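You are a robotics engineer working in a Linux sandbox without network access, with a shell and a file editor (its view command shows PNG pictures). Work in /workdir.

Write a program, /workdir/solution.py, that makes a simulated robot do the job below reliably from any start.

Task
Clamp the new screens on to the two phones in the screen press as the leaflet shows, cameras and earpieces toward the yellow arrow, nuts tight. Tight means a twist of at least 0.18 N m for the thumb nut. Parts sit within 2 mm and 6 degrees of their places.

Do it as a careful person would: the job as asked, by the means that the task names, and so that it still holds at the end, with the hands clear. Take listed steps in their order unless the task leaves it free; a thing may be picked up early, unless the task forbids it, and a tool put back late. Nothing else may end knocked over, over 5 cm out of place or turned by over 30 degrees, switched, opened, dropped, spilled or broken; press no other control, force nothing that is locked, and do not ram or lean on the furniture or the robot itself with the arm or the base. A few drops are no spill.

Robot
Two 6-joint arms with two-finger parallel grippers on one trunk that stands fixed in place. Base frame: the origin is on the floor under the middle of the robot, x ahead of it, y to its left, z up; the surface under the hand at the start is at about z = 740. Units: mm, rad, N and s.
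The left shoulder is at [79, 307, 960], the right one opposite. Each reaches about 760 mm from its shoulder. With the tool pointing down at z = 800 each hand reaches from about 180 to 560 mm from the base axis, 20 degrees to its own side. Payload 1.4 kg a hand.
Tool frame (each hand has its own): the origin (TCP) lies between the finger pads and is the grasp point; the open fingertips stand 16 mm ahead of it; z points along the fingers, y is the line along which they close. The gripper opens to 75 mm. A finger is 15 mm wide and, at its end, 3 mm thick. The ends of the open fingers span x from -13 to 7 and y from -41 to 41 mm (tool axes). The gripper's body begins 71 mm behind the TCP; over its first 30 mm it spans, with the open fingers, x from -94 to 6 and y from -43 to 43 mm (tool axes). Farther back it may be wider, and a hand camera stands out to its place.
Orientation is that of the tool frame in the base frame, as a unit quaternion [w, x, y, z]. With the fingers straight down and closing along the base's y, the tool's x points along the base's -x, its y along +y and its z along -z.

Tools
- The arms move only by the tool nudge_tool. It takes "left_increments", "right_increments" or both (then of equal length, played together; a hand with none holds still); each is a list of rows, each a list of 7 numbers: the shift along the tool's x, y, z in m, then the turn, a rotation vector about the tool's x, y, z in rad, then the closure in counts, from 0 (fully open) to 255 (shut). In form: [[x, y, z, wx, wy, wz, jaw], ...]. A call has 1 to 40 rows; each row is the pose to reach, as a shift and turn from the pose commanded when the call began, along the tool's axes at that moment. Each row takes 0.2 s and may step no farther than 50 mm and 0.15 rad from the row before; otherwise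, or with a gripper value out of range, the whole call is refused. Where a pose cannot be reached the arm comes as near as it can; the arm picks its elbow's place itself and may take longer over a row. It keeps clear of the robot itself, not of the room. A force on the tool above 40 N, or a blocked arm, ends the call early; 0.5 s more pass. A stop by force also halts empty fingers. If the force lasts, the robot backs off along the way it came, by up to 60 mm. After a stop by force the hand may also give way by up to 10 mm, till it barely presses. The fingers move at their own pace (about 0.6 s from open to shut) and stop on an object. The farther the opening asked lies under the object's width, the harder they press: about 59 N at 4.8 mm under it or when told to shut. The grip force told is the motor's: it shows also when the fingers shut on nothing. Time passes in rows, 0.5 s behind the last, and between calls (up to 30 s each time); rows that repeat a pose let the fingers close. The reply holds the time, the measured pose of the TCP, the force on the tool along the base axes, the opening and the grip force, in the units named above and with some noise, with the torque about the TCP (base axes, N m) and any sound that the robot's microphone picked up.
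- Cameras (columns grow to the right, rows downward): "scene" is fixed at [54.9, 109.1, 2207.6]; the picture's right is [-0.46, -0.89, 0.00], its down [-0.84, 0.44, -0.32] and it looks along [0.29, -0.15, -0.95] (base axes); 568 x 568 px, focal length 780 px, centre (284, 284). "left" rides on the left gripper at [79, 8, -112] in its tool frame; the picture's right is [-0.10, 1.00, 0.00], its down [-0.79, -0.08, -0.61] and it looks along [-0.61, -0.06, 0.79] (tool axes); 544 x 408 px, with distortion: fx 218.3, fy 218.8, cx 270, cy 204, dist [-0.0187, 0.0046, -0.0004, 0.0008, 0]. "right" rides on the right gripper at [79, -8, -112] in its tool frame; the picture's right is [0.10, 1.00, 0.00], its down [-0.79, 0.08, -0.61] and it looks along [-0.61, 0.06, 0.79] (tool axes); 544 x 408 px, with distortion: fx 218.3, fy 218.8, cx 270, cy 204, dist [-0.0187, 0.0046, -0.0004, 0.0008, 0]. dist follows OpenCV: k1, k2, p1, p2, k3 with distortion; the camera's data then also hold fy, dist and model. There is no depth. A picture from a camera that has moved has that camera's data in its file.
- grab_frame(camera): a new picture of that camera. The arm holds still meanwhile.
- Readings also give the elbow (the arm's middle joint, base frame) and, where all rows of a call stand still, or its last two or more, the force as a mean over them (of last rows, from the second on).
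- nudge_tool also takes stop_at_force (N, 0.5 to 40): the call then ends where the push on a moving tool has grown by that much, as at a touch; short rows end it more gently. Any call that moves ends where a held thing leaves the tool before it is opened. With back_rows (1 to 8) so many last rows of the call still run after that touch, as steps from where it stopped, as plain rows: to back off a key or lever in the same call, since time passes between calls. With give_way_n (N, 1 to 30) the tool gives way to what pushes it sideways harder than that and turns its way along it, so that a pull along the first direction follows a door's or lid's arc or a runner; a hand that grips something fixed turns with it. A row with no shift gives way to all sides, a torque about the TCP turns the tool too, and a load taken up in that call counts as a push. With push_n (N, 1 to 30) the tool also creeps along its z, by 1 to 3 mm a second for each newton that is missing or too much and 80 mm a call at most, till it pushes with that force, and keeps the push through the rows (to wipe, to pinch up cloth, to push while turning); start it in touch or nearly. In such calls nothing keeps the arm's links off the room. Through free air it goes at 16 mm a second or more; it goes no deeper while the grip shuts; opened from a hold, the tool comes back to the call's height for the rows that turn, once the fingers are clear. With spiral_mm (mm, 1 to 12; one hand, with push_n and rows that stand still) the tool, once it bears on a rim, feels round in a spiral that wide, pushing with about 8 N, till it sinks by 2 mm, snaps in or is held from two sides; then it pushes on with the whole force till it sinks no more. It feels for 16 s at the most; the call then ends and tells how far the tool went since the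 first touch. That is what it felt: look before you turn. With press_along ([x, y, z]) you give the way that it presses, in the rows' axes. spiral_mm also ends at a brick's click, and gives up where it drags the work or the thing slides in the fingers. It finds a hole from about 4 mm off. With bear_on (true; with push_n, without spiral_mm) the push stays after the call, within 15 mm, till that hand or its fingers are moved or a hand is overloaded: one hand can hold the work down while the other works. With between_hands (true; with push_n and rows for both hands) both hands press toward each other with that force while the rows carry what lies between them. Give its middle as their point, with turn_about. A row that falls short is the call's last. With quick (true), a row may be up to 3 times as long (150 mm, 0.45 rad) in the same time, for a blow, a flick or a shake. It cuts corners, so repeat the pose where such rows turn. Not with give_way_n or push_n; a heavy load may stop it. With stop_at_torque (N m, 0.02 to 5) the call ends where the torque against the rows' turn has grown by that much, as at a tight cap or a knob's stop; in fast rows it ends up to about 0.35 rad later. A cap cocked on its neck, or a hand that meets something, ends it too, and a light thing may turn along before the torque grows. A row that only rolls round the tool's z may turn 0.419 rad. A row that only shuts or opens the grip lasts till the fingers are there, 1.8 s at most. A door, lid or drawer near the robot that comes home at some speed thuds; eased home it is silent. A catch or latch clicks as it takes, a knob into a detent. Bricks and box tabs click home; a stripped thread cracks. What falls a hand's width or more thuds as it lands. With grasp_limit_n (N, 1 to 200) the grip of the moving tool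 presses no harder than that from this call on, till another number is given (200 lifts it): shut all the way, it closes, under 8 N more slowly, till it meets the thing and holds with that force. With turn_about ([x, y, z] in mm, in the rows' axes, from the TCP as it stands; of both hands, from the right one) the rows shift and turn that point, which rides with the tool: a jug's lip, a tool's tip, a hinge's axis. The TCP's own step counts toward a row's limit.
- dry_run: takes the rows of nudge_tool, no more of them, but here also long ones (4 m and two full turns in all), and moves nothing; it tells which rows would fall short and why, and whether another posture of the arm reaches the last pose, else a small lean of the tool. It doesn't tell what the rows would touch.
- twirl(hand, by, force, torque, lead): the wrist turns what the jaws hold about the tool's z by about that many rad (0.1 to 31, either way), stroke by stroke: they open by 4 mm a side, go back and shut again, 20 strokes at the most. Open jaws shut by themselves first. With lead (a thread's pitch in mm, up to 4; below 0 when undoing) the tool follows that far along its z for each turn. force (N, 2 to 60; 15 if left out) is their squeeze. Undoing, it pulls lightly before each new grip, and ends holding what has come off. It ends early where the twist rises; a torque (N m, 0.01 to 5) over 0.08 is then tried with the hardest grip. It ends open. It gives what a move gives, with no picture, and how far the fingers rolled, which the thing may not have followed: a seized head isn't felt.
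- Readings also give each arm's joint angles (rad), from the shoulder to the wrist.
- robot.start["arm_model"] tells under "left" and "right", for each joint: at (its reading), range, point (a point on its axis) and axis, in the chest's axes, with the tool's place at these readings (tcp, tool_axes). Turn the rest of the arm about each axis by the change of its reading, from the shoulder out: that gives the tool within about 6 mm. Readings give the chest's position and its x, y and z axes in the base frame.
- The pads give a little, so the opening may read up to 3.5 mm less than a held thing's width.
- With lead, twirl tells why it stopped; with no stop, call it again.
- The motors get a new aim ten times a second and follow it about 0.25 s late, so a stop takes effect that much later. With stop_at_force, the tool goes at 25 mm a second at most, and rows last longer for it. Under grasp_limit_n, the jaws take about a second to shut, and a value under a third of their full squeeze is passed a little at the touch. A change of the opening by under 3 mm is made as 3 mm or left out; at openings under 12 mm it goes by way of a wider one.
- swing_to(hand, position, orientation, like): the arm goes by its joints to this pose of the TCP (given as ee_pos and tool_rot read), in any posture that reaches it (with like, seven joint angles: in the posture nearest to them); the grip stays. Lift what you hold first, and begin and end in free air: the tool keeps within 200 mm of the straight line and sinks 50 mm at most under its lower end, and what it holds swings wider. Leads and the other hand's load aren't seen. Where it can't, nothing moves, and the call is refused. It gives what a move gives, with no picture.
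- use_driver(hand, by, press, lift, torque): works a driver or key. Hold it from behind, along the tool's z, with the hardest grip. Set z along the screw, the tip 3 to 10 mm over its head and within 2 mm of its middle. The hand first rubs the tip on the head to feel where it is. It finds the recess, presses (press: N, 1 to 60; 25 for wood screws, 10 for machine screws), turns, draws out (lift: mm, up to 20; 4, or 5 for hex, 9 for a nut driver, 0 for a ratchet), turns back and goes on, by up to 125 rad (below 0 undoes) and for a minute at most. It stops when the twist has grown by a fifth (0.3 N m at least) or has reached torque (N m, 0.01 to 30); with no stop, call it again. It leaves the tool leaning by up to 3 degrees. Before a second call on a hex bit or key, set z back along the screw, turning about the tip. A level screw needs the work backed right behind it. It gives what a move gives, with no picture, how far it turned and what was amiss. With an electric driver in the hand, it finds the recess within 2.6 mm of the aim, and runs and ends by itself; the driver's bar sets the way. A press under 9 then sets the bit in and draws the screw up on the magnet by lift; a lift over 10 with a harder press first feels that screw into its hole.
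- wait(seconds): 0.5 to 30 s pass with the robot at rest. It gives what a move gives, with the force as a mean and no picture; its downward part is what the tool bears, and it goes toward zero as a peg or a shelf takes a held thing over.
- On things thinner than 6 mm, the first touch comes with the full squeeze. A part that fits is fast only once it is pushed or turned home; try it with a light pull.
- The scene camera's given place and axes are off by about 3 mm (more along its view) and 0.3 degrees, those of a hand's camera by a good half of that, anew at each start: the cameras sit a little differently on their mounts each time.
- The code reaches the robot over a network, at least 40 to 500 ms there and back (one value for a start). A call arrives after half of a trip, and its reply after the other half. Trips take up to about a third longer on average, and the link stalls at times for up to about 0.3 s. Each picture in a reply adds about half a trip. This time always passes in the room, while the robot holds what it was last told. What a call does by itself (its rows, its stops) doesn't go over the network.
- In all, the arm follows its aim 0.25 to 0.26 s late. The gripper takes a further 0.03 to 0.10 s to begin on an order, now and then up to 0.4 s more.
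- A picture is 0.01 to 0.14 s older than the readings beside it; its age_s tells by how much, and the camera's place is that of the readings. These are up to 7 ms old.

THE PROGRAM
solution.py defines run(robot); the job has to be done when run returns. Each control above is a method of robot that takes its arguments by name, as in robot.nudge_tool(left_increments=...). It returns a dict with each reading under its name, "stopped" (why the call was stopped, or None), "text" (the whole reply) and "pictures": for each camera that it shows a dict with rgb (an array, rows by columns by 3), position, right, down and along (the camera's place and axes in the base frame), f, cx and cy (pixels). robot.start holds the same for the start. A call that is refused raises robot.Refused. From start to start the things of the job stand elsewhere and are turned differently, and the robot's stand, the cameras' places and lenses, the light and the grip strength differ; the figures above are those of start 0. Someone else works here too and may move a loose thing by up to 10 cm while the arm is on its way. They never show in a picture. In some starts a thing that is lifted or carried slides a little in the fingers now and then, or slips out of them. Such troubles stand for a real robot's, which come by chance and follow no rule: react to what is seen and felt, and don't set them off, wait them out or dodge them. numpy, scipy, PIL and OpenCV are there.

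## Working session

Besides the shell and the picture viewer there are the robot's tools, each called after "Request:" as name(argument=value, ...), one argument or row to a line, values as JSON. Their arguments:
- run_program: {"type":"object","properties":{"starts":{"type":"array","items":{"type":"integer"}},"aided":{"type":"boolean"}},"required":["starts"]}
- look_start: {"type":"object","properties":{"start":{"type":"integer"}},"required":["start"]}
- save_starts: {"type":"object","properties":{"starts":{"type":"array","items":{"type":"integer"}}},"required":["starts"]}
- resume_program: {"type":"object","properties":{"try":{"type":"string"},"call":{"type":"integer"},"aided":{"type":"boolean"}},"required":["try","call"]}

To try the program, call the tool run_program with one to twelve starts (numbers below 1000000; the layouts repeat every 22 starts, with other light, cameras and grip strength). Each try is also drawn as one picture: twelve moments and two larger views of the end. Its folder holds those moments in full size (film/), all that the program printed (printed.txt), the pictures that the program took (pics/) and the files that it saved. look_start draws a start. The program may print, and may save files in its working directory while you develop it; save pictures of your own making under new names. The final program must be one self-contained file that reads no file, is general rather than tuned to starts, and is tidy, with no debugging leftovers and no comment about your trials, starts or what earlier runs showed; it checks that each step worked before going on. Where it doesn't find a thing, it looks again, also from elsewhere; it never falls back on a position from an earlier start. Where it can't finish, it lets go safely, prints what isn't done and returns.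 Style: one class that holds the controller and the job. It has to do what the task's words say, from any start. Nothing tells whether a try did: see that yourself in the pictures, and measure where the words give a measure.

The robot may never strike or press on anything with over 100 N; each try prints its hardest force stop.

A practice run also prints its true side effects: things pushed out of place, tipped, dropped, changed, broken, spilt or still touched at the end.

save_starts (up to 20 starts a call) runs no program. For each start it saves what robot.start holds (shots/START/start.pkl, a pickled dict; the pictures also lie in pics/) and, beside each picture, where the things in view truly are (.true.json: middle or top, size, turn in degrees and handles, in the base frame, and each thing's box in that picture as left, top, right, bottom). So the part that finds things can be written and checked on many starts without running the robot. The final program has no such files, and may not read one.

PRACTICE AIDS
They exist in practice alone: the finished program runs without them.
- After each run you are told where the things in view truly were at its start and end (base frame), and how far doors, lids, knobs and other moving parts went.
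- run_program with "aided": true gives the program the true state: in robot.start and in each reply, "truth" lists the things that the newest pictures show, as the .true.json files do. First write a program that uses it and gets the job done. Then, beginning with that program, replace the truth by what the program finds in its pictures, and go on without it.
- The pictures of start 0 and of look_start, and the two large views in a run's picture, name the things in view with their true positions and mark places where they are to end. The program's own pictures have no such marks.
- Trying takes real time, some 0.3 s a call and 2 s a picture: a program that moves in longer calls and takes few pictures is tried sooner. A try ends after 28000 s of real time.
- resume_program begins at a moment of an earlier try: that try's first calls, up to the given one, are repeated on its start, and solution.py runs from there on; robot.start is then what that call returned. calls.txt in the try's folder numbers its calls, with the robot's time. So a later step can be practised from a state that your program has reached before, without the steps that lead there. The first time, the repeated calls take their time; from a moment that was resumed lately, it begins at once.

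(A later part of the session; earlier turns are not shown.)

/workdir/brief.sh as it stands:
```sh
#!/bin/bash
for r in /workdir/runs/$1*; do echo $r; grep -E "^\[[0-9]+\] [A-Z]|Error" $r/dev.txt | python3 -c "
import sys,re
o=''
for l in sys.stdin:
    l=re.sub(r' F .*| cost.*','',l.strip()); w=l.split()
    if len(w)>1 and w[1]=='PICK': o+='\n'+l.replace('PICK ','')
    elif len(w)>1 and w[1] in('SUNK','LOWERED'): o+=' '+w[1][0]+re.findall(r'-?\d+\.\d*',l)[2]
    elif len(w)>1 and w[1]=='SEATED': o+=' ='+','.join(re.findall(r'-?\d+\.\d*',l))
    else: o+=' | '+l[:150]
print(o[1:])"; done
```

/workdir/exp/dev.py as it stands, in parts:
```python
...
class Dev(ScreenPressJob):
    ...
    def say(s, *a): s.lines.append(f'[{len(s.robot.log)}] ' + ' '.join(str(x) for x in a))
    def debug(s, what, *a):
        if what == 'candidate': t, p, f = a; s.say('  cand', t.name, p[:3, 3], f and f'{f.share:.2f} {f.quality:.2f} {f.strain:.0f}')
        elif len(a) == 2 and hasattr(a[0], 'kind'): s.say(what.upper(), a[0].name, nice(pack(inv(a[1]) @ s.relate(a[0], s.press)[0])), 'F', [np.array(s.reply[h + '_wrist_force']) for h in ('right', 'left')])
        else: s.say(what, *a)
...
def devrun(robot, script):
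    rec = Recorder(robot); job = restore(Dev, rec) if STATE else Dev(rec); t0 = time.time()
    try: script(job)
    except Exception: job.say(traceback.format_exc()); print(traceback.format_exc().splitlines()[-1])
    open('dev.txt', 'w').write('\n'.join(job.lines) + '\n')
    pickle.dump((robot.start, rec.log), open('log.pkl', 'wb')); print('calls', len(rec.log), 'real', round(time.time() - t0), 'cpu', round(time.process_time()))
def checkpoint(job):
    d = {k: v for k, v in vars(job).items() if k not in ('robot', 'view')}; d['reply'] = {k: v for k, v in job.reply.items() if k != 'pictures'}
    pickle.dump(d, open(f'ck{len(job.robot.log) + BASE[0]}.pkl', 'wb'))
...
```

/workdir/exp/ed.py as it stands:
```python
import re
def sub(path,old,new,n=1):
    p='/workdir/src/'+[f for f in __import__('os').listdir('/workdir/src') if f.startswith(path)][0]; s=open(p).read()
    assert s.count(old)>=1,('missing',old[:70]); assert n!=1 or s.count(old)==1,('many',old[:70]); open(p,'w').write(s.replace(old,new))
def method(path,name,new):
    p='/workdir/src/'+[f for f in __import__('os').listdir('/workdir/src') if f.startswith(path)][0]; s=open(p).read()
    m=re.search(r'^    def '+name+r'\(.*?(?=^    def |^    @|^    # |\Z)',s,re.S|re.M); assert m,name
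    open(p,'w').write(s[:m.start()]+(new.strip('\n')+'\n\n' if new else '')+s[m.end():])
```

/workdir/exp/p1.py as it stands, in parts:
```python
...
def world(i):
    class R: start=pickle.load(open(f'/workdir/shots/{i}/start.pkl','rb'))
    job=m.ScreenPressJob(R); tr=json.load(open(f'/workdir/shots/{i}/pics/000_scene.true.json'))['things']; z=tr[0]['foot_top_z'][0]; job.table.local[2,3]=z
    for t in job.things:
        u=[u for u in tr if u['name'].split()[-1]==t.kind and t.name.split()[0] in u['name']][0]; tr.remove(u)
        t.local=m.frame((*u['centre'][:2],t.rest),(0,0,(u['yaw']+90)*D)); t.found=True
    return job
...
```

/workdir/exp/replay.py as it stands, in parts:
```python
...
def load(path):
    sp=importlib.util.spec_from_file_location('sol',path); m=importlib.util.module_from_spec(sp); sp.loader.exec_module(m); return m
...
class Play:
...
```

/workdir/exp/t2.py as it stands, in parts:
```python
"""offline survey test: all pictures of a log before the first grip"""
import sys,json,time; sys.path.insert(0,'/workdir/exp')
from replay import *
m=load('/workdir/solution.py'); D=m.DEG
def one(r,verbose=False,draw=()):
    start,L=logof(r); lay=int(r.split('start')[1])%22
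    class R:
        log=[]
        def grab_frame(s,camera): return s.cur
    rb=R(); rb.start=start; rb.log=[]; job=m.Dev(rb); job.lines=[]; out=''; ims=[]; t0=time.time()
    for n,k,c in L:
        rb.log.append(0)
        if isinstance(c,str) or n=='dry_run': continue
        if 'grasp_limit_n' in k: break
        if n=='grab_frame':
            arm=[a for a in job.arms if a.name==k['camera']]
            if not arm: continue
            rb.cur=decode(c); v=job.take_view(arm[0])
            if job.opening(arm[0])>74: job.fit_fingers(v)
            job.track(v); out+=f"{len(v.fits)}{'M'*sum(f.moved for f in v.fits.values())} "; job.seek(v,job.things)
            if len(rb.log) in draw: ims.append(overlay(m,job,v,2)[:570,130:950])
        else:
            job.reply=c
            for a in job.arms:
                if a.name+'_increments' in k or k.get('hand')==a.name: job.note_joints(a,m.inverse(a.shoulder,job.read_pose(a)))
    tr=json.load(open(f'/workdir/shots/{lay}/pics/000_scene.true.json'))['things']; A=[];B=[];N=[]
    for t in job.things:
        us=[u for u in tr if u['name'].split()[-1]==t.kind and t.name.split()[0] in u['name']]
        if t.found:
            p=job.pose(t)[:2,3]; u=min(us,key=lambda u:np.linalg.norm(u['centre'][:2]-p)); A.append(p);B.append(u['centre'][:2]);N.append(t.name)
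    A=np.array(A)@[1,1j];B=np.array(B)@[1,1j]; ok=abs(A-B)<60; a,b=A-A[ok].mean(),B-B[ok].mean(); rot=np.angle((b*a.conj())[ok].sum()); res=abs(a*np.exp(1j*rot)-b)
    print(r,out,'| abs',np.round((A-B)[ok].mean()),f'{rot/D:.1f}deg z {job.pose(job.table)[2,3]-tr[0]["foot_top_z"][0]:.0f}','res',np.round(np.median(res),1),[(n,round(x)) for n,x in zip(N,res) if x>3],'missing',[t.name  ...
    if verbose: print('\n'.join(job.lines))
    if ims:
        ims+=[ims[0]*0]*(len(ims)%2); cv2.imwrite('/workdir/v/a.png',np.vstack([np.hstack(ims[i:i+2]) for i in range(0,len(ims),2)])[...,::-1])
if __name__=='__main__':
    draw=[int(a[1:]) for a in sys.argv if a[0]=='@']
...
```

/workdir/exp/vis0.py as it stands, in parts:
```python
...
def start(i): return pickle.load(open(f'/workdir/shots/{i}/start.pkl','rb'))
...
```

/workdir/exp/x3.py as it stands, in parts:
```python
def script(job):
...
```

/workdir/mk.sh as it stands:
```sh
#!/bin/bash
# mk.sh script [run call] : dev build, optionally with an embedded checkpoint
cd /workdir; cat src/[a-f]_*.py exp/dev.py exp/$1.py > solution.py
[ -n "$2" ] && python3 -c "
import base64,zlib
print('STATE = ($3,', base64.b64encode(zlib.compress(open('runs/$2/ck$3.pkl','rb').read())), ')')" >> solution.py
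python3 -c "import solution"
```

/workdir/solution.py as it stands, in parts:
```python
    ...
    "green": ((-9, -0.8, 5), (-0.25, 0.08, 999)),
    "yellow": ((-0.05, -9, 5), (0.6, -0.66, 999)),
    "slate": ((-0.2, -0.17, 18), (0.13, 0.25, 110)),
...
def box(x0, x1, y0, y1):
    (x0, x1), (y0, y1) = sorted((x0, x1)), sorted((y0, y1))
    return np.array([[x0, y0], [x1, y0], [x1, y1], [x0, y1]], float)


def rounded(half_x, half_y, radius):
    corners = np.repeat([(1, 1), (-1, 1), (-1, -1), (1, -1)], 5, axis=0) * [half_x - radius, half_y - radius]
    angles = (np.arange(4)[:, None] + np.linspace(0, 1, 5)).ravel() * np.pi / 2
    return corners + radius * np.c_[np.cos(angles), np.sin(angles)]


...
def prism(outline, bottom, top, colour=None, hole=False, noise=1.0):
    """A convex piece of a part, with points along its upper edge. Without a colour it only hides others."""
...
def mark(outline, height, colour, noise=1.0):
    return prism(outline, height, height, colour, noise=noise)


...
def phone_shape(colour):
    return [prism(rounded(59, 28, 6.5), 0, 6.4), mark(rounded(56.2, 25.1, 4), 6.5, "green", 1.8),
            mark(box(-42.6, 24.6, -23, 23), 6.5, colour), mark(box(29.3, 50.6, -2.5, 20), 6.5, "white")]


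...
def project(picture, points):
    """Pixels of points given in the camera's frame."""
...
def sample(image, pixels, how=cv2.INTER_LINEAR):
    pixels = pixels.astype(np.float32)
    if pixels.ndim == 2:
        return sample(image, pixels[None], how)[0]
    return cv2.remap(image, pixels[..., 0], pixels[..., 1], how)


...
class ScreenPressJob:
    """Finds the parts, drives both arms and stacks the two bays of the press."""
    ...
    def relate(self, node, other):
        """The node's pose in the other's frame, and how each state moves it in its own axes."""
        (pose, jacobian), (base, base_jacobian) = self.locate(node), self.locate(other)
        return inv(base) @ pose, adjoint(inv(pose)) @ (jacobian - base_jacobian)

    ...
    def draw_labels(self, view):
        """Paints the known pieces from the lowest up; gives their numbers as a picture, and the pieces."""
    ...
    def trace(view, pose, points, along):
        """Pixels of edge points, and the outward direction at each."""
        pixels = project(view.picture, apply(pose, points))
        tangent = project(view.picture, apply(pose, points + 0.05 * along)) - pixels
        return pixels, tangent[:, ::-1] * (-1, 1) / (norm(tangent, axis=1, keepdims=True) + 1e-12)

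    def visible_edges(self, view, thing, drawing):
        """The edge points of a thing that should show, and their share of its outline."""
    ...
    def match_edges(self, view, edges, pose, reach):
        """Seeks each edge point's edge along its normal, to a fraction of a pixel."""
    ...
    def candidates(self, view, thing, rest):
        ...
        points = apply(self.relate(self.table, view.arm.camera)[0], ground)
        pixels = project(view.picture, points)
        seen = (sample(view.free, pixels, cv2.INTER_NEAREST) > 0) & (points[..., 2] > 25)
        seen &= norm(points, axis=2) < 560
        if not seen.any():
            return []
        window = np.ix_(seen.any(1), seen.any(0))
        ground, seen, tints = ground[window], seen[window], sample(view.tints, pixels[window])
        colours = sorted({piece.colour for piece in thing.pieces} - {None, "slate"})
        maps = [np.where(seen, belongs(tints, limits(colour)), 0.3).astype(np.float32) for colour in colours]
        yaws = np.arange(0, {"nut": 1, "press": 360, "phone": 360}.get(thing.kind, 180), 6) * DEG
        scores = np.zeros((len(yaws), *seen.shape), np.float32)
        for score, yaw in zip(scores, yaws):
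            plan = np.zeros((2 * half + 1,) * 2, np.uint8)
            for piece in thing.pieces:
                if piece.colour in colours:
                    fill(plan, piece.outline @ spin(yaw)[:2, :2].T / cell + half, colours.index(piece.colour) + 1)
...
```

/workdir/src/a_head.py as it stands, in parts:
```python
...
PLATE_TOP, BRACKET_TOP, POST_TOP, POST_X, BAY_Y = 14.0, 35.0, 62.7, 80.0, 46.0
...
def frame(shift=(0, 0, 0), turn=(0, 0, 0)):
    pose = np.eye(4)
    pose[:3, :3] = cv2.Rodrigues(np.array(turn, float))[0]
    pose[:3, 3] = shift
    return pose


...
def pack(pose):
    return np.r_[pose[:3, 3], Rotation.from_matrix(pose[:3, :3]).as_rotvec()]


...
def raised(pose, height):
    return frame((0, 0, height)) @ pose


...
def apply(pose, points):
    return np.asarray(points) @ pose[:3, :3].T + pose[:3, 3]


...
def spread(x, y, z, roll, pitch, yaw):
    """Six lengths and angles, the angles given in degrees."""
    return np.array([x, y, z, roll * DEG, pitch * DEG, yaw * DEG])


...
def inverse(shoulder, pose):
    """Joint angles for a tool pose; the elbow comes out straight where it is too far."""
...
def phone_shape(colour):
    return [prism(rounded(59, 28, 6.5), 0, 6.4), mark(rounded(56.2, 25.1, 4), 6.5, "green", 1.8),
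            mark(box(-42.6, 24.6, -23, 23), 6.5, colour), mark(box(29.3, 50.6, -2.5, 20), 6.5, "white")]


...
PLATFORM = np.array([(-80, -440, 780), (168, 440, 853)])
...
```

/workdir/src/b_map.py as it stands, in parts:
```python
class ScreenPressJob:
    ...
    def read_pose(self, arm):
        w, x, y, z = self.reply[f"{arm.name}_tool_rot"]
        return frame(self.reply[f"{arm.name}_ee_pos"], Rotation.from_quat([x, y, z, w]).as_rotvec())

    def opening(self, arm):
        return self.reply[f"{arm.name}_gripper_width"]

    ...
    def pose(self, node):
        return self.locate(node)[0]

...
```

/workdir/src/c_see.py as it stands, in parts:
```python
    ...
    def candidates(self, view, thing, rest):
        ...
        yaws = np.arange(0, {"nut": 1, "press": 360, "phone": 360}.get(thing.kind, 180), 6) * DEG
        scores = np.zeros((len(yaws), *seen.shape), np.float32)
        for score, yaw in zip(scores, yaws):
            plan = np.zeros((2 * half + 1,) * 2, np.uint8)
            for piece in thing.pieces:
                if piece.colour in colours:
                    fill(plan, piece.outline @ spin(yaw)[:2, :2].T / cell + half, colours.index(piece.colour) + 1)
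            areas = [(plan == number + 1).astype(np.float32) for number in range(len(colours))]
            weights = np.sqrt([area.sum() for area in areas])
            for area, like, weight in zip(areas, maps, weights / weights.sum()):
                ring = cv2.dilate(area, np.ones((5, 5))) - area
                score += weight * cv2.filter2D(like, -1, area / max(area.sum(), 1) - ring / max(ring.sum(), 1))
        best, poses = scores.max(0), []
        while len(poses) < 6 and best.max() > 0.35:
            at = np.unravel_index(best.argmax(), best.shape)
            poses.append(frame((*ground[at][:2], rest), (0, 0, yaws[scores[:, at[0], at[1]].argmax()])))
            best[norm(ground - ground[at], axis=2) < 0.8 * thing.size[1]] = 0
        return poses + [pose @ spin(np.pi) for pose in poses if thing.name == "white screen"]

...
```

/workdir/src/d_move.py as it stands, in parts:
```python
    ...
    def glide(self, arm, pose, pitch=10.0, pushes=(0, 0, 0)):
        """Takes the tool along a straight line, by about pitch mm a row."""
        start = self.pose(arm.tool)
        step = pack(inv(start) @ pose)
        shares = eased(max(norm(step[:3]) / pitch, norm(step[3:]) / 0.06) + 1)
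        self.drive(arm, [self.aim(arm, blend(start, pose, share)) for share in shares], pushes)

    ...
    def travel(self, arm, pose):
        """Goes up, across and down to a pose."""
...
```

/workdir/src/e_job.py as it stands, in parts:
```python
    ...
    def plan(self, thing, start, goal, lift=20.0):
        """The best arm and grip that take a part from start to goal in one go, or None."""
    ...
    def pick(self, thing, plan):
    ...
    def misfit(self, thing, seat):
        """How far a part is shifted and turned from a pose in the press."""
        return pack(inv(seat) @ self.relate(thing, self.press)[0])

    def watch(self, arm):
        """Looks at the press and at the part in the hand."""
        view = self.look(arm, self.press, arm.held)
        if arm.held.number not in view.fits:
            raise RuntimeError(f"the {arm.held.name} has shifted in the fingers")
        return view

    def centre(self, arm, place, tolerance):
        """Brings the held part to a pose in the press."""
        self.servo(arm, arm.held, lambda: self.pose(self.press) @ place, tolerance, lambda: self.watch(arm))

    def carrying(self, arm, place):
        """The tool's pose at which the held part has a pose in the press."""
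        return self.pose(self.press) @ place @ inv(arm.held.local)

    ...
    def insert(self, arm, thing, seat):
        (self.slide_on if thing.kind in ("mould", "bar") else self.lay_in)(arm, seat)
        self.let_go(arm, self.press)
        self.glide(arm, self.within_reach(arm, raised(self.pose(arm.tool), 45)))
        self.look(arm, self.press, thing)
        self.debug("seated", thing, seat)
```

```bash
cd /workdir && ./mk.sh x1 && python3 exp/t2.py 013_start0 && cat > exp/fake.py <<'EOF'
"""kinematic smoke test: perfect perception, no physics. usage: fake.py layout..."""
import sys,time; sys.path.insert(0,'/workdir/exp')
from p1 import *
from types import SimpleNamespace as NS
from scipy.spatial.transform import Rotation
class Fake:
    class Refused(Exception): pass
    def __init__(s,job,start):
        s.job=job; s.start=start; s.r={k:v for k,v in start.items()}; s.cmd={a.name:job.read_pose(a) for a in job.arms}; s.log=[]; s.rows=0
    def put(s,h,p):
        s.cmd[h]=p; x,y,z,w=Rotation.from_matrix(p[:3,:3]).as_quat(); s.r={**s.r,h+'_ee_pos':list(p[:3,3]),h+'_tool_rot':[w,x,y,z],'stopped':None,'text':''}
    def swing_to(s,hand,position,orientation):
        w,x,y,z=orientation; s.put(hand,m.frame(position,Rotation.from_quat([x,y,z,w]).as_rotvec())); s.log.append(0); return s.r
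    def nudge_tool(s,**k):
        s.log.append(0)
        for a in s.job.arms:
            rows=k.get(a.name+'_increments')
            if rows:
                assert len(rows)<=40; b=s.cmd[a.name]; prev=np.eye(4); s.rows+=len(rows)
                for r in rows:
                    f=m.frame(np.array(r[:3])*1000,r[3:6]); d=m.pack(np.linalg.inv(prev)@f); prev=f
                    assert np.linalg.norm(d[:3])<50 and np.linalg.norm(d[3:])<.15 and 0<=r[6]<=255,(d,r)
                    q=m.inverse(a.shoulder,b@f)
                    if (q<s.job.JOINT_LOW-.1).any() or (q>s.job.JOINT_HIGH+.1).any(): print('limit',np.round(q,2))
                s.put(a.name,b@f); w=75*(1-r[6]/255)
                for t in s.job.things:
                    if (np.abs(m.apply(np.linalg.inv(s.job.pose(t)),m.apply(s.job.pose(a.tool),(0,0,16))))<(t.size[0]/2,5,9)).all() and (a.held is t or a.held is None and 'grasp_limit_n' in k): w=max(w,t.size[1]-1)
                s.r[a.name+'_gripper_width']=w
        return s.r
class J(m.Dev):
    def take_view(s,arm): s.robot.log.append(0); return NS(arm=arm,fits={t.number:NS(quality=1,strain=0,moved=False,share=1) for t in s.things})
    def track(s,v,first=()): pass
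    def fit_fingers(s,v): pass
    def check_earpiece(s,*a): return True
    def let_go(s,arm,parent):
        t=arm.held; super().let_go(arm,parent)
        t.local[2,3]=0 if parent is s.table else min((14,22,28.4,31.1,38.3,48.3),key=lambda z:abs(z+1.5-t.local[2,3])) if t.kind!='nut' else t.local[2,3]
if __name__=='__main__':
    for i in map(int,sys.argv[1:]):
        job=world(i); job.__class__=J; job.lines=[]; job.robot=Fake(job,job.robot.start); t0=time.time()
        try: m.script(job)
        except Exception:
            import traceback; traceback.print_exc(limit=-3)
        print(i,'calls',len(job.robot.log),'rows',job.robot.rows,f'{time.time()-t0:.0f}s'); open('/workdir/v/fake.txt','w').write('\n'.join(job.lines))
EOF
python3 exp/fake.py 0 17
```

```text
013_start0 0 5 5 5 5 4 4  | abs (-8+6j) -0.7deg z 0 res 0.5 [] missing [] 4s
True
0 calls 210 rows 1445 7s
True
17 calls 218 rows 1580 7s
```

Request:
run_program(
  starts=[0,17],
)

```text
start 0: the program ran to its end; ended at 514 s after 266 calls; force stops 0; side effects: none; picture: runs/020_start0/film.png
truly, at the start (base frame, mm): screen press middle [492.0, -148.0, 771.0], turned -97.0 degrees; blue phone mould middle [515.0, 20.0, 751.0], turned -92.0 degrees; screenless blue phone middle [349.0, 159.0, 754.0], turned -87.0 degrees; black phone screen middle [501.0, 168.0, 752.0], turned -87.0 degrees; pressure pad middle [340.0, 21.0, 744.0], turned -85.0 degrees; pressure bar middle [278.0, -133.0, 745.0], turned 0.0 degrees; red phone mould middle [524.0, -315.0, 751.0], turned -98.0 degrees; screenless red phone middle [429.0, -431.0, 754.0], turned -102.0 degrees; white phone screen middle [578.0, -463.0, 752.0], turned -102.0 degrees; pressure pad middle [341.0, -296.0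, 744.0], turned -81.0 degrees; pressure bar middle [333.0, -136.0, 745.0], turned -3.0 degrees; thumb nut middle [665.0, 45.0, 748.0], turned -115.0 degrees; thumb nut middle [646.0, -8.0, 748.0], turned -46.0 degrees; thumb nut middle [664.0, -205.0, 748.0], turned 51.0 degrees; thumb nut middle [657.0, -312.0, 748.0], turned 178.0 degrees; return box right front ear middle [368.0, 414.0, 742.0], turned to 0.0 degrees (shut 90.0, open 0.0)
truly, at the end (base frame, mm): screen press middle [492.0, -148.0, 771.0], turned -97.0 degrees; blue phone mould middle [496.0, -103.0, 765.0], turned -97.0 degrees; screenless blue phone middle [497.0, -102.0, 765.0], turned -97.0 degrees; black phone screen middle [497.0, -103.0, 770.0], turned -97.0 degrees; pressure pad middle [497.0, -103.0, 775.0], turned -97.0 degrees; pressure bar middle [497.0, -103.0, 783.0], turned -97.0 degrees; red phone mould middle [486.0, -195.0, 765.0], turned -97.0 degrees; screenless red phone middle [486.0, -194.0, 765.0], turned -97.0 degrees; white phone screen middle [486.0, -195.0, 770.0], turned -97.0 degrees; pressure pad middle [486.0, -195.0, 775.0], turned -97.0 degrees; pressure bar middle [486.0, -194.0, 783.0], turned -97.0 degrees; thumb nut middle [665.0, 45.0, 748.0], turned -115.0 degrees; thumb nut middle [646.0, -8.0, 748.0], turned -46.0 degrees; thumb nut middle [664.0, -205.0, 748.0], turned 51.0 degrees; thumb nut middle [657.0, -312.0, 748.0], turned 178.0 degrees; return box right front ear middle [368.0, 414.0, 742.0], turned to 0.0 degrees (shut 90.0, open 0.0)
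truly, parts that move: return box right front ear turns from 90 (shut) to 0 (open) degrees: 0 at the start, 0 to 0 on the way, 0 at the end; return box inner wall turns from 90 (shut) to 0 (open) degrees: 0 at the start, 0 to 0 on the way, 0 at the end
True
calls 266 real 413 cpu 21

start 17: the program ran to its end; ended at 249 s after 110 calls; force stops 0; side effects: none; picture: runs/020_start17/film.png
truly, at the start (base frame, mm): screen press middle [508.0, -99.0, 768.0], turned -96.0 degrees; blue phone mould middle [537.0, 44.0, 748.0], turned -95.0 degrees; screenless blue phone middle [411.0, 183.0, 751.0], turned -92.0 degrees; black phone screen middle [563.0, 179.0, 749.0], turned -92.0 degrees; pressure pad middle [355.0, 76.0, 741.0], turned 87.0 degrees; pressure bar middle [308.0, -87.0, 742.0], turned -9.0 degrees; red phone mould middle [541.0, -266.0, 748.0], turned -102.0 degrees; screenless red phone middle [402.0, -380.0, 751.0], turned -100.0 degrees; white phone screen middle [552.0, -405.0, 749.0], turned -100.0 degrees; pressure pad middle [355.0, -266.0, 741.0], turned -90.0 degrees; pressure bar middle [360.0, -88.0, 742.0], turned -6.0 degrees; thumb nut middle [637.0, -196.0, 745.0], turned 104.0 degrees; thumb nut middle [684.0, 7.0, 745.0], turned -67.0 degrees; thumb nut middle [674.0, 92.0, 745.0], turned 157.0 degrees; thumb nut middle [663.0, -309.0, 745.0], turned 87.0 degrees; brown parts mat middle [487.0, 181.0, 743.0], turned -92.0 degrees
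truly, at the end (base frame, mm): screen press middle [508.0, -99.0, 768.0], turned -96.0 degrees; blue phone mould middle [512.0, -53.0, 762.0], turned -96.0 degrees; screenless blue phone middle [411.0, 183.0, 751.0], turned -92.0 degrees; black phone screen middle [563.0, 179.0, 749.0], turned -92.0 degrees; pressure pad middle [355.0, 76.0, 741.0], turned 87.0 degrees; pressure bar middle [308.0, -87.0, 742.0], turned -9.0 degrees; red phone mould middle [503.0, -144.0, 762.0], turned -96.0 degrees; screenless red phone middle [502.0, -144.0, 762.0], turned -96.0 degrees; white phone screen middle [552.0, -405.0, 749.0], turned -100.0 degrees; pressure pad middle [355.0, -266.0, 741.0], turned -90.0 degrees; pressure bar middle [360.0, -88.0, 742.0], turned -6.0 degrees; thumb nut middle [637.0, -196.0, 745.0], turned 104.0 degrees; thumb nut middle [684.0, 7.0, 745.0], turned -67.0 degrees; thumb nut middle [674.0, 92.0, 745.0], turned 157.0 degrees; thumb nut middle [663.0, -309.0, 745.0], turned 87.0 degrees; brown parts mat middle [487.0, 181.0, 743.0], turned -92.0 degrees
True
RuntimeError: the blue phone is not where it was
calls 110 real 175 cpu 12
```

```bash
cd /workdir && ./brief.sh 020; tail -25 runs/020_start17/dev.txt | cut -c1-220; ls runs/020_start0/*.pkl
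```

```text
/workdir/runs/020_start0
[14] red mould right lean 5 S-4.5 L34.8 L22.8 L0.7 =0.1,-0.,0.4,0.,-0.1,0.2
[43] blue mould right lean 25 S-3.8 L35.1 L24.8 L0.6 =-0.8,-0.3,-1.1,0.2,1.4,0.1
[71] red phone right lean 5 L1. =0.,-0.3,-0.,0.,0.1,-0.1
[89] blue phone right lean 25 L1.4 =0.,0.4,0.,0.2,0.1,-0.1
[129] white screen right lean 20 L3.5 =-0.4,-0.2,0.6,-0.,0.2,0.1
[149] black screen left lean 35 L1.8 =1.3,-0.1,-0.1,0.2,0.4,-0.6
[172] pad right lean 5 L0.9 =-0.1,-0.5,-0.2,0.,0.1,0.1
[195] pad right lean 5 L2.2 =-0.3,-0.2,0.2,-0.2,0.1,-0.1
[217] bar right lean 5 S-10. L10.5 L-0.3 =-0.3,-0.5,0.2,-0.4,0.1,0.1
[238] bar right lean 5 S-1.9 L0.3 =0.4,0.1,0.4,-0.1,0.3,-0.2
/workdir/runs/020_start17
[21] red mould right lean 5 S-3.6 L28.1 L0.5 =0.2,0.6,0.2,-0.,-0.2,-0.1
[47] blue mould left lean 30 S-2.3 L35. L18.2 L0.4 =1.,-0.3,-1.3,0.1,-1.4,-0.1
[78] red phone right lean 5 L0.2 =-0.2,-0.5,-0.2,0.3,0.2,0.2
[105] blue phone left lean 30 | [110] Traceback (most recent call last): | raise RuntimeError(f"the {thing.name} is not where it was") | RuntimeError: the blue phone is not where it was
[110] Traceback (most recent call last):
  File "solution.py", line 1146, in devrun
    try: script(job)
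         ~~~~~~^^^^^
  File "solution.py", line 1163, in script
    try: job.pick(t, p); break
         ~~~~~~~~^^^^^^
  File "solution.py", line 1139, in pick
    s.say('PICK', t.name, p.arm.name, f'lean {p.lean / DEG:.0f} cost {p.cost:.0f}', p.grip[:3, 3], 'at', s.pose(t)[:3, 3]); super().pick(t, p)
                                                                                                                            ~~~~~~~~~~~~^^^^^^
  File "solution.py", line 1001, in pick
    self.servo(arm, arm.tool, goal, spread(2 if thing.kind == "nut" else 4, 1.5, 0.8, 0.8, 2.5, 2),
    ~~~~~~~~~~^^^^^^^^^^^^^^^^^^^^^^^^^^^^^^^^^^^^^^^^^^^^^^^^^^^^^^^^^^^^^^^^^^^^^^^^^^^^^^^^^^^^^
               lambda: self.sight(arm, thing))
               ^^^^^^^^^^^^^^^^^^^^^^^^^^^^^^^
  File "solution.py", line 855, in servo
    observe()
    ~~~~~~~^^
  File "solution.py", line 1002, in <lambda>
    lambda: self.sight(arm, thing))
            ~~~~~~~~~~^^^^^^^^^^^^
  File "solution.py", line 984, in sight
    raise RuntimeError(f"the {thing.name} is not where it was")
RuntimeError: the blue phone is not where it was

runs/020_start0/ck129.pkl
runs/020_start0/ck14.pkl
runs/020_start0/ck149.pkl
runs/020_start0/ck172.pkl
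runs/020_start0/ck195.pkl
runs/020_start0/ck217.pkl
runs/020_start0/ck238.pkl
runs/020_start0/ck266.pkl
runs/020_start0/ck43.pkl
runs/020_start0/ck71.pkl
runs/020_start0/ck89.pkl
runs/020_start0/log.pkl
```

```bash
cd /workdir && grep -n "^\[10[4-9]\]\|^\[110\]" runs/020_start17/dev.txt | cut -c1-220; python3 exp/replay.py 020_start17 108 110; awk '/PICK blue phone/,/PICK white/' runs/020_start0/dev.txt | grep -v drive | cut -c1-200 | head -60
```

```text
180:[104]       drive r 6 want [  0 -58 -74 132   0   0] miss [-1  8  2  1  4 -1] sag [ 1 -4  0  1  4  1]
181:[105]       see pre:0.91/0 redpho:0.83/1 redmou:0.99/0 blumou:0.88/0 pad:1.00/0 whiscr:0.96/0 nut:0.99/0 
182:[105] SEATED red phone [-0.2 -0.5 -0.2  0.3  0.2  0.2] F [array([ 0.1,  0.1, -2.2]), array([3.5, 1.6, 0.5])]
183:[105] PICK blue phone left lean 30 cost 27 [-5.4  0.  16.9] at [399.1 187.5 748.3]
184:[106]       drive r 21 want [-882 -973  869  174   25 -463] miss [ 3 -6 -2 -1  4 -1] sag [ 1 -4  0  1  4  1]
185:[107]       drive l 23 want [ -925   281   382 -1135   173  -380] miss [-4 -5 -1 -4  9 -7] sag [ -1  -5   3 -14   6  -1]
186:[108]       see blupho:0.79/0 pre:0.67/1 pad:1.00/0 blascr:0.77/0 blumou:0.75/3M redpho:0.62/1 
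187:[109]       drive l 14 want [   6  145   60 -195  -17   19] miss [-2  0  2 -9  4  5] sag [ -1  -5   3 -14   6  -1]
188:[110]       see pad:0.91/1 blascr:0.76/0 blumou:0.76/2 redmou:0.76/5 
189:[110]   cand blue phone [415. 186.   0.] 1.00 0.23 1
190:[110]   cand blue phone [400. 189.  11.] 1.00 0.49 0
191:[110] Traceback (most recent call last):
True
end RuntimeError('the blue phone is not where it was')
[89] PICK blue phone right lean 25 cost 27 [-4.5  0.  17. ] at [329.5 168.8 752.2]
[91]       see blupho:0.70/1 pre:0.68/0 pad:1.00/0 blascr:0.91/0 blumou:0.73/5M 
[93]       see blupho:0.64/1 pre:0.68/0 pad:1.00/1 blascr:0.91/0 blumou:0.74/1 
[93]    servo tool [ 0.1  3.3 -3.  -0.7 -0.4 -0.1] 3.7
[95]       see blupho:0.65/0 pre:0.70/0 pad:0.97/0 blascr:0.96/0 blumou:0.71/0 
[95]    servo tool [-2.  -0.  -1.7 -0.2 -0.   0.1] 2.1
[97]       see blupho:0.59/0 pre:0.69/0 pad:1.00/0 blascr:0.83/0 blumou:0.89/0 
[97]    servo tool [ 0.7 -0.7  0.8  0.2 -0.1  0. ] 1.0
[99]       see blupho:0.61/0 pre:0.69/0 pad:1.00/0 blascr:0.92/0 blumou:1.00/0 
[99]    servo tool [ 0.6 -0.3  1.5 -0.1 -0.  -0.1] 1.8
[101]       see blupho:0.62/0 pre:0.70/0 pad:1.00/0 blascr:0.94/0 blumou:0.77/0 
[101]    servo tool [-0.9 -0.2 -0.9  0.1  0.1 -0.1] 1.2
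[103]       see blupho:0.58/0 pre:0.70/0 pad:0.97/0 blascr:0.97/0 blumou:0.95/0 
[103]    servo tool [ 1.5 -1.9  1.8  0.4  0.4 -0.1] 2.3
[105]       see blupho:0.63/0 pre:0.71/0 pad:1.00/0 blascr:0.97/0 blumou:0.76/0 
[105]    servo tool [-0.7  1.7 -2.1  0.  -0.5 -0.1] 2.6
[107]       see blupho:0.62/0 pre:0.71/0 pad:1.00/0 blascr:0.98/0 blumou:0.80/0 
[107]    servo tool [-0.5  1.8 -1.  -0.2 -0.4 -0.1] 1.3
[109]       see blupho:0.60/0 pre:0.68/0 pad:1.00/0 blascr:0.82/0 blumou:0.93/0 
[109]    servo tool [ 0.1  0.7 -0.  -0.1 -0.1  0. ] 0.4
[110]    jaws 0 55.8 17.2
[111]       see blupho:0.57/0 pre:0.64/0 pad:1.00/0 blascr:0.92/0 blumou:1.00/0 [ -5.5  -0.2  13.   -0.2 155.4   0. ]
[114]       see blupho:0.60/0 blumou:0.94/1 redmou:0.78/1 redpho:0.74/0 whiscr:0.68/3 [ -5.5  -0.2  13.   -0.2 155.5   0. ]
[116]       see blupho:0.61/0 blumou:0.74/0 redmou:0.77/1 redpho:0.81/0 [ -5.5  -0.2  13.   -0.2 155.5  -0. ]
[116]    servo blue phone [-2.4 -1.6 -2.6 -0.3  0.6 -0.3] 1.9
[118]       see blupho:0.59/0 blumou:0.87/0 redmou:0.76/0 redpho:0.75/0 whiscr:0.73/2 [ -5.5  -0.2  13.   -0.2 155.6  -0. ]
[118]    servo blue phone [-1.8 -1.  -2.7  0.1  0.4  0. ] 1.4
[120]       see blupho:0.60/0 blumou:0.91/0 redmou:0.76/0 redpho:0.72/0 [ -5.5  -0.2  13.   -0.2 155.6  -0. ]
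[120]    servo blue phone [-1.8 -1.1 -1.2 -0.2  0.3  0.1] 1.4
[122]       see blupho:0.62/0 blumou:0.97/0 redmou:0.77/0 redpho:0.73/0 whiscr:0.68/0 [ -5.5  -0.2  13.   -0.2 155.6  -0. ]
[122]    servo blue phone [-0.1  1.2 -0.3  0.1  0.1  0.2] 0.9
[124]       see blupho:0.64/0 blumou:0.57/0 redmou:0.86/0 redpho:0.73/0 [ -5.5  -0.2  13.   -0.2 155.6  -0. ]
[124]    servo blue phone [ 0.  -0.7 -0.3 -0.1  0.   0.1] 1.2
[126]       see blupho:0.67/0 blumou:0.57/0 redmou:0.85/0 redpho:0.71/0 [ -5.5  -0.2  13.   -0.2 155.6  -0. ]
[126]    servo blue phone [ 0.3  0.  -0.4  0.1 -0.  -0. ] 0.5
[126] LOWERED blue phone [ 0.3  0.   1.4  0.1 -0.  -0. ] F [array([-0.3,  0.9,  0.6]), array([3.2, 0.2, 0.8])]
[127]    jaws 70.0 69.4 0.0
[129]       see pre:0.82/0 blupho:0.81/1 blumou:0.62/1 redmou:0.75/0 redpho:0.73/0 nut:0.55/4M whiscr:0.74/0 
[129] SEATED blue phone [ 0.   0.4  0.   0.2  0.1 -0.1] F [array([-4.7, -2.1, -1.7]), array([3. , 1.5, 0.4])]
[129] PICK white screen right lean 20 cost 17 [-3.6  0.  17.1] at [ 573.7 -448.4  750.5]
```

View /workdir/v/a.png

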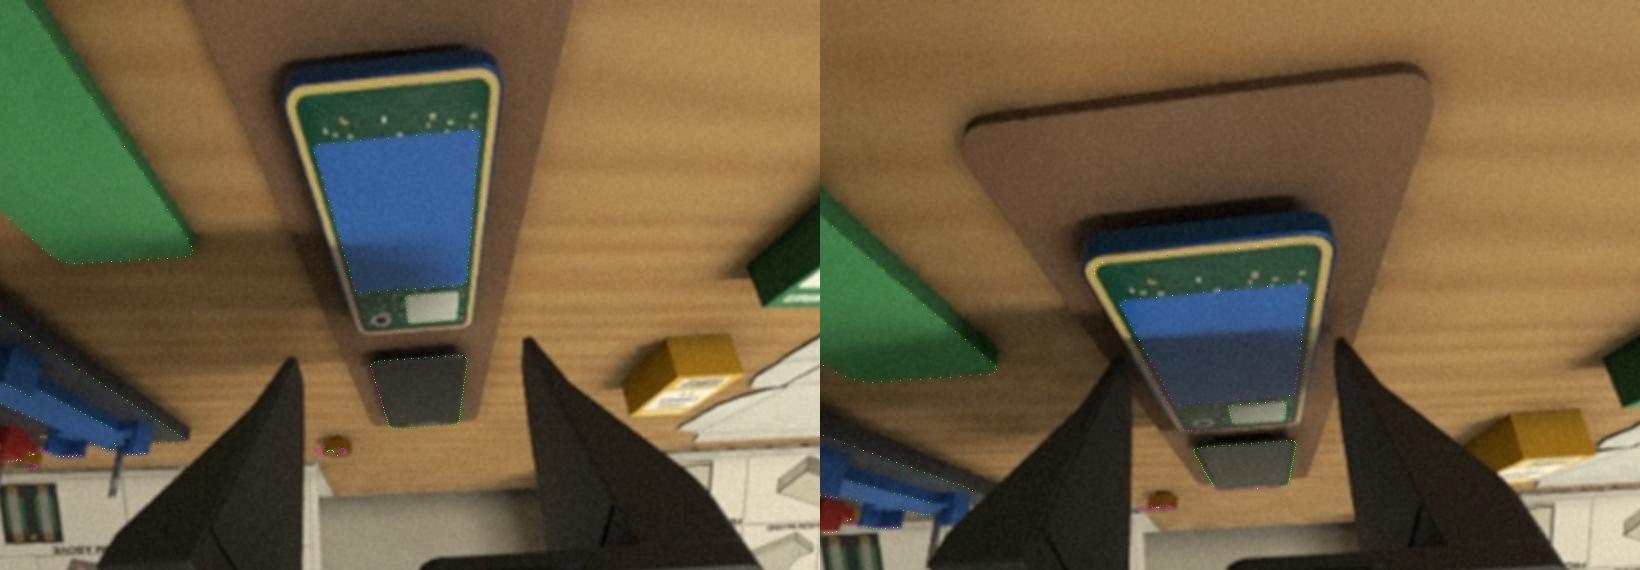

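```bash
cd /workdir && python3 exp/replay.py 020_start17 110 --zoom; cp v/a.png v/b.png; python3 exp/replay.py 020_start0 111 --zoom; python3 -c "
import cv2,numpy as np
cv2.imwrite('v/a.png',np.hstack([cv2.imread('v/b.png'),cv2.imread('v/a.png')]))"
```

```text
True
end RuntimeError('the blue phone is not where it was')
True
end End()
```

View /workdir/v/a.png

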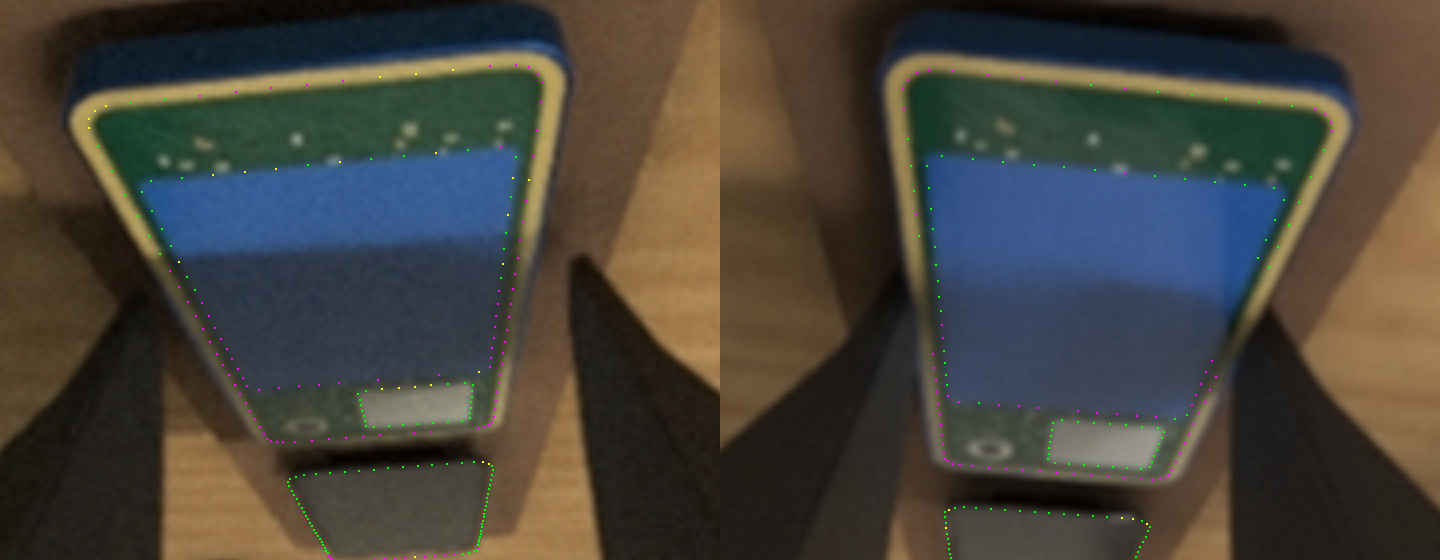

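```bash
cd /workdir && cat > exp/q1.py <<'EOF'
"""tints of phone regions over a replay"""
import sys; sys.path.insert(0,'/workdir/exp')
from replay import *
m=load('/workdir/solution.py'); np.set_printoptions(precision=2)
acc={}; store=[]
for run in sys.argv[1:]:
    rb=Play(run)
    class J(m.Dev):
        def track(s,view,*a,**k):
            import copy
            if a and a[0]: store.append((run,len(rb.log),pickle.dumps(({k:v for k,v in vars(s).items() if k not in('robot','view')},a[0],view.arm,view.picture))))
            super().track(view,*a,**k)
            for t in s.phones:
                if a and t in a[0]:
                    P=s.relate(t,view.arm.camera)[0]
                    for n,p in dict(board_near=(-53,0),board_far=(35,-10),bat_near=(-35,0),bat_far=(18,0),rim_near=(-57.2,0),rim_side=(-20,26.1),rim_far=(30,26.1)).items():
                        x=m.sample(view.tints,m.project(view.picture,m.apply(P,[(*p,6.5)])))[0].copy(); x[2]=np.exp(4*x[2])-2; acc.setdefault((t.name,n),[]).append(x)
    try: m.script(J(rb))
    except (End,RuntimeError) as e: pass
for k,v in acc.items(): print(k,*np.percentile(v,[0,50,100],axis=0).T)
pickle.dump(store,open('/tmp/store.pkl','wb'))
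EOF
python3 exp/q1.py 020_start0 020_start17; ls -la /tmp/store.pkl
```

```text
True
True
('red phone', 'board_near') [-0.72 -0.68 -0.63] [-0.21 -0.2  -0.18] [41.58 51.3  56.29]
('red phone', 'board_far') [-0.2  -0.13 -0.11] [-0.17 -0.14 -0.11] [43.69 55.73 64.96]
('red phone', 'bat_near') [1.26 1.3  1.33] [-0.19 -0.17 -0.13] [66.03 80.93 88.04]
('red phone', 'bat_far') [0.7  0.78 1.03] [-0.14 -0.11 -0.09] [39.39 55.12 83.21]
('red phone', 'rim_near') [0.11 0.12 0.12] [-0.43 -0.41 -0.37] [119.42 145.56 158.58]
('red phone', 'rim_side') [0.09 0.1  0.12] [-0.4  -0.36 -0.31] [105.05 136.17 150.59]
('red phone', 'rim_far') [0.1  0.13 0.19] [-0.39 -0.31 -0.29] [ 59.66 115.24 146.01]
('blue phone', 'board_near') [-0.78 -0.63 -0.02] [-0.22 -0.2  -0.05] [ 37.92  43.36 123.05]
('blue phone', 'board_far') [-0.25 -0.13 -0.09] [-0.15 -0.11 -0.09] [53.39 59.18 67.93]
('blue phone', 'bat_near') [-0.52 -0.43 -0.39] [0.49 0.5  0.58] [ 86.06  96.06 120.35]
('blue phone', 'bat_far') [-0.39 -0.2  -0.13] [0.26 0.32 0.47] [56.49 69.55 78.86]
('blue phone', 'rim_near') [-0.01  0.08  0.09] [-0.36 -0.34 -0.04] [111.6  123.04 161.67]
('blue phone', 'rim_side') [0.05 0.07 0.09] [-0.37 -0.29 -0.22] [104.03 118.28 162.37]
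('blue phone', 'rim_far') [0.03 0.04 0.07] [-0.24 -0.18 -0.13] [ 93.1  112.13 153.34]
-rw-r--r-- 1 agent agent 149677390 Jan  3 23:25 /tmp/store.pkl
```

```bash
cd /workdir && cat > exp/q2.py <<'EOF'
"""re-track stored views with the current shapes: quality per kind and mean edge residuals per piece"""
import sys; sys.path.insert(0,'/workdir/exp')
from replay import *
m=load('/workdir/solution.py'); np.set_printoptions(precision=2)
class R: start=pickle.load(open('/workdir/shots/0/start.pkl','rb')); log=[]
fresh=m.ScreenPressJob(R); Q={}; RES={}
for run,call,blob in pickle.load(open('/tmp/store.pkl','rb')):
    d,first,arm,pic=pickle.loads(blob)
    if not any(t.kind in sys.argv for t in first): continue
    job=m.ScreenPressJob.__new__(m.ScreenPressJob); vars(job).update(d); job.robot=R; R.grab_frame=lambda camera:{'pictures':{camera:pic}}
    for t,u in zip(sorted(job.things,key=lambda t:t.number),fresh.things): t.pieces=u.pieces
    v=job.take_view(arm); job.track(v,first); dr=job.draw_labels(v)
    for t in first:
        Q.setdefault(t.name,[]).append(v.fits[t.number].quality if t.number in v.fits else 0)
        if t.kind in sys.argv and t.number in v.fits:
            e,_=job.visible_edges(v,t,dr); M=job.relate(t,arm.camera)[0]; uv,o=job.trace(v,M,e.points,e.along); f,o,g=job.match_edges(v,e,M,1.5)
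            n=np.c_[e.along[:,1],-e.along[:,0],e.along[:,2]]; k=((m.project(pic,m.apply(M,e.points+n*.1))-uv)*o).sum(1)*10
            for i,p in enumerate(t.pieces):
                sel=(np.abs(e.points[:,None]-p.points).max(2)<1e-6).any(1)
                for nm,s2 in (('-x',n[:,0]<-.99),('+x',n[:,0]>.99),('y',abs(n[:,1])>.99)): RES.setdefault((t.name,i,nm),[]).extend(zip((((f-uv)*o).sum(1)/k)[sel&s2],g[sel&s2]))
for k,v in Q.items(): print(k,len(v),np.percentile(v,[0,10,50,90]))
for k,v in RES.items():
    if v: v=np.array(v); print(k,len(v),f'good {v[:,1].mean():.2f} off {np.median(v[v[:,1]>0,0]):.2f}')
EOF
cat > /tmp/e.py <<'EOF'
import sys; sys.path.insert(0,'/workdir/exp')
from ed import *
sub('a_','''    "yellow":''','''    "board": ((-9, -0.8, 5), (-0.01, 0.2, 110)),
    "cream": ((-0.08, -0.62, 50), (0.25, -0.06, 999)),
    "yellow":''')
sub('a_','''    return [prism(rounded(59, 28, 6.5), 0, 6.4), mark(rounded(56.2, 25.1, 4), 6.5, "green", 1.8),
            mark(box(-42.6, 24.6, -23, 23), 6.5, colour), mark(box(29.3, 50.6, -2.5, 20), 6.5, "white")]''',
'''    return [prism(rounded(59, 28, 6.5), 0, 6.4), mark(rounded(58.2, 27.1, 6), 6.45, "cream", 1.2),
            mark(rounded(56.2, 25.1, 4), 6.5, "board", 1.2), mark(box(-42.6, 24.6, -23, 23), 6.5, colour, 1.2),
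            mark(box(29.3, 50.6, -2.5, 20), 6.5, "white")]''')
sub('c_','{None, "slate"}','{None, "slate", "cream"}')
EOF
python3 /tmp/e.py; ./mk.sh x1; python3 exp/q2.py phone 2>&1 | grep -v Warn; python3 exp/t2.py 013
```

```text
red phone 20 [0.8  0.85 0.89 0.93]
press 21 [0.   0.   0.82 0.91]
blue phone 21 [0.84 0.85 0.89 0.98]
('red phone', 1, '-x') 203 good 1.00 off -0.02
('red phone', 1, 'y') 588 good 0.93 off 0.04
('red phone', 2, '-x') 220 good 1.00 off 0.00
('red phone', 2, '+x') 174 good 0.93 off -0.04
('red phone', 2, 'y') 739 good 0.60 off 0.04
('red phone', 3, '-x') 240 good 1.00 off -0.02
('red phone', 3, '+x') 240 good 0.68 off -0.05
('red phone', 3, 'y') 620 good 0.98 off -0.06
('red phone', 4, '-x') 140 good 1.00 off -0.04
('red phone', 4, '+x') 122 good 1.00 off -0.00
('red phone', 4, 'y') 259 good 1.00 off 0.04
('blue phone', 1, '-x') 211 good 1.00 off -0.07
('blue phone', 1, 'y') 698 good 0.97 off 0.08
('blue phone', 2, '-x') 217 good 1.00 off -0.00
('blue phone', 2, '+x') 197 good 0.94 off 1.56
('blue phone', 2, 'y') 806 good 1.00 off -0.05
('blue phone', 3, '-x') 247 good 0.94 off 0.04
('blue phone', 3, '+x') 222 good 0.63 off -0.07
('blue phone', 3, 'y') 624 good 0.78 off -0.00
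('blue phone', 4, '-x') 142 good 1.00 off -0.20
('blue phone', 4, '+x') 130 good 1.00 off -0.15
('blue phone', 4, 'y') 244 good 1.00 off 0.03
013_start0 0 5 5 5 5 4 4  | abs (-8+6j) -0.6deg z 0 res 0.5 [] missing [] 4s
013_start17 0 5 5 5 5 3 3  | abs (-7+6j) -0.8deg z 1 res 0.7 [('blue phone', 564), ('red phone', 564)] missing [] 4s
013_start19 0 5 5 5 5 4  | abs (4+3j) -0.3deg z -2 res 0.6 [] missing [] 5s
```

```bash
cd /workdir && cat > /tmp/e.py <<'EOF'
import sys; sys.path.insert(0,'/workdir/exp')
from ed import *
sub('c_','''            weights = np.sqrt([area.sum() for area in areas])
            for area, like, weight in zip(areas, maps, weights / weights.sum()):
                ring = cv2.dilate(area, np.ones((5, 5))) - area
                score += weight * cv2.filter2D(like, -1, area / max(area.sum(), 1) - ring / max(ring.sum(), 1))
        best, poses = scores.max(0), []''','''            rings = [cv2.dilate(area, np.ones((5, 5))) - area for area in areas]
            suits = [cv2.filter2D(like, -1, area / max(area.sum(), 1) - ring / max(ring.sum(), 1))
                     for area, ring, like in zip(areas, rings, maps)]
            weights = np.sqrt([area.sum() for area in areas])
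            score += np.minimum(np.average(suits, 0, weights), suits[weights.argmax()] + 0.05)
        best, poses = scores.max(0) * (ground[..., 0] > PLATFORM[1, 0] + 12), []''')
EOF
python3 /tmp/e.py; ./mk.sh x1; python3 exp/t2.py 013 011 007 020
```

```text
013_start0 0 5 5 5 5 4 4  | abs (-8+6j) -0.6deg z 0 res 0.5 [] missing [] 5s
013_start17 0 5 5 5 5 3 3  | abs (-9+8j) -1.3deg z 2 res 0.5 [] missing [] 5s
013_start19 0 5 5 5 5 4  | abs (4+3j) -0.3deg z -2 res 0.6 [] missing [] 4s
011_start0 0 5 5 5 5 4 4 4  | abs (-7+3j) 0.2deg z -1 res 0.5 [] missing [] 4s
011_start15 0 5 4 5 5 5 5 5 5 5  | abs (-8-0j) 0.4deg z -7 res 0.8 [] missing [] 6s
011_start17 0 5 5 5 5 5 5 5 3 3 3 3 3 3 3 3  | abs (-7+7j) -0.9deg z 2 res 0.6 [] missing [] 6s
011_start19 0 5 5 5 5 4 4 4  | abs (3+4j) -0.4deg z -2 res 0.6 [] missing [] 5sTraceback (most recent call last):
  File "/workdir/exp/t2.py", line 40, in <module>
    for f in sorted(glob.glob(f'/workdir/runs/{a}'+('*' if 'start' not in a else ''))): one(f.split('/')[-1],'-v' in sys.argv,draw)
                                                                                        ~~~^^^^^^^^^^^^^^^^^^^^^^^^^^^^^^^^^^^^^^^^
  File "/workdir/exp/t2.py", line 6, in one
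    start,L=logof(r); lay=int(r.split('start')[1])%22
    ^^^^^^^
ValueError: too many values to unpack (expected 2)
```

```bash
cd /workdir && cat > exp/x4.py <<'EOF'
def script(job):
    fresh = ScreenPressJob.__new__(ScreenPressJob)
    for t, c in zip(job.phones, ("blue", "red")): t.pieces = phone_shape(c)
    t = min(job.nuts, key=lambda t: job.pose(t)[1, 3])
    seat = frame((-80, -46, 48.3))
    p = job.plan(t, job.pose(t), job.pose(job.press) @ seat, 22)
    job.pick(t, p); arm = p.arm; seat = seat @ p.turn
    mouth = raised(seat, POST_TOP - seat[2, 3])
    job.travel(arm, job.carrying(arm, raised(mouth, 14)))
    job.watch(arm)
    job.centre(arm, raised(mouth, 3), spread(0.7, 0.7, 2, 2, 2, 30))
    checkpoint(job)
    for h in (0, -2, -4, -7, -10, -14):
        job.glide(arm, job.carrying(arm, raised(mouth, h)), 1.3)
        job.watch(arm); job.debug("sunk", t, mouth); job.say(job.reply['text'][-200:])
        if job.misfit(t, mouth)[2] > h + 3: break
    checkpoint(job)
def run(robot): devrun(robot, script)
EOF
./mk.sh x4 020_start0 266; tail -3 runs/020_start0/calls.txt | cut -c1-200
```

```text
264 512.7 s nudge_tool
265 512.9 s grab_frame
266 514.3 s nudge_tool
```

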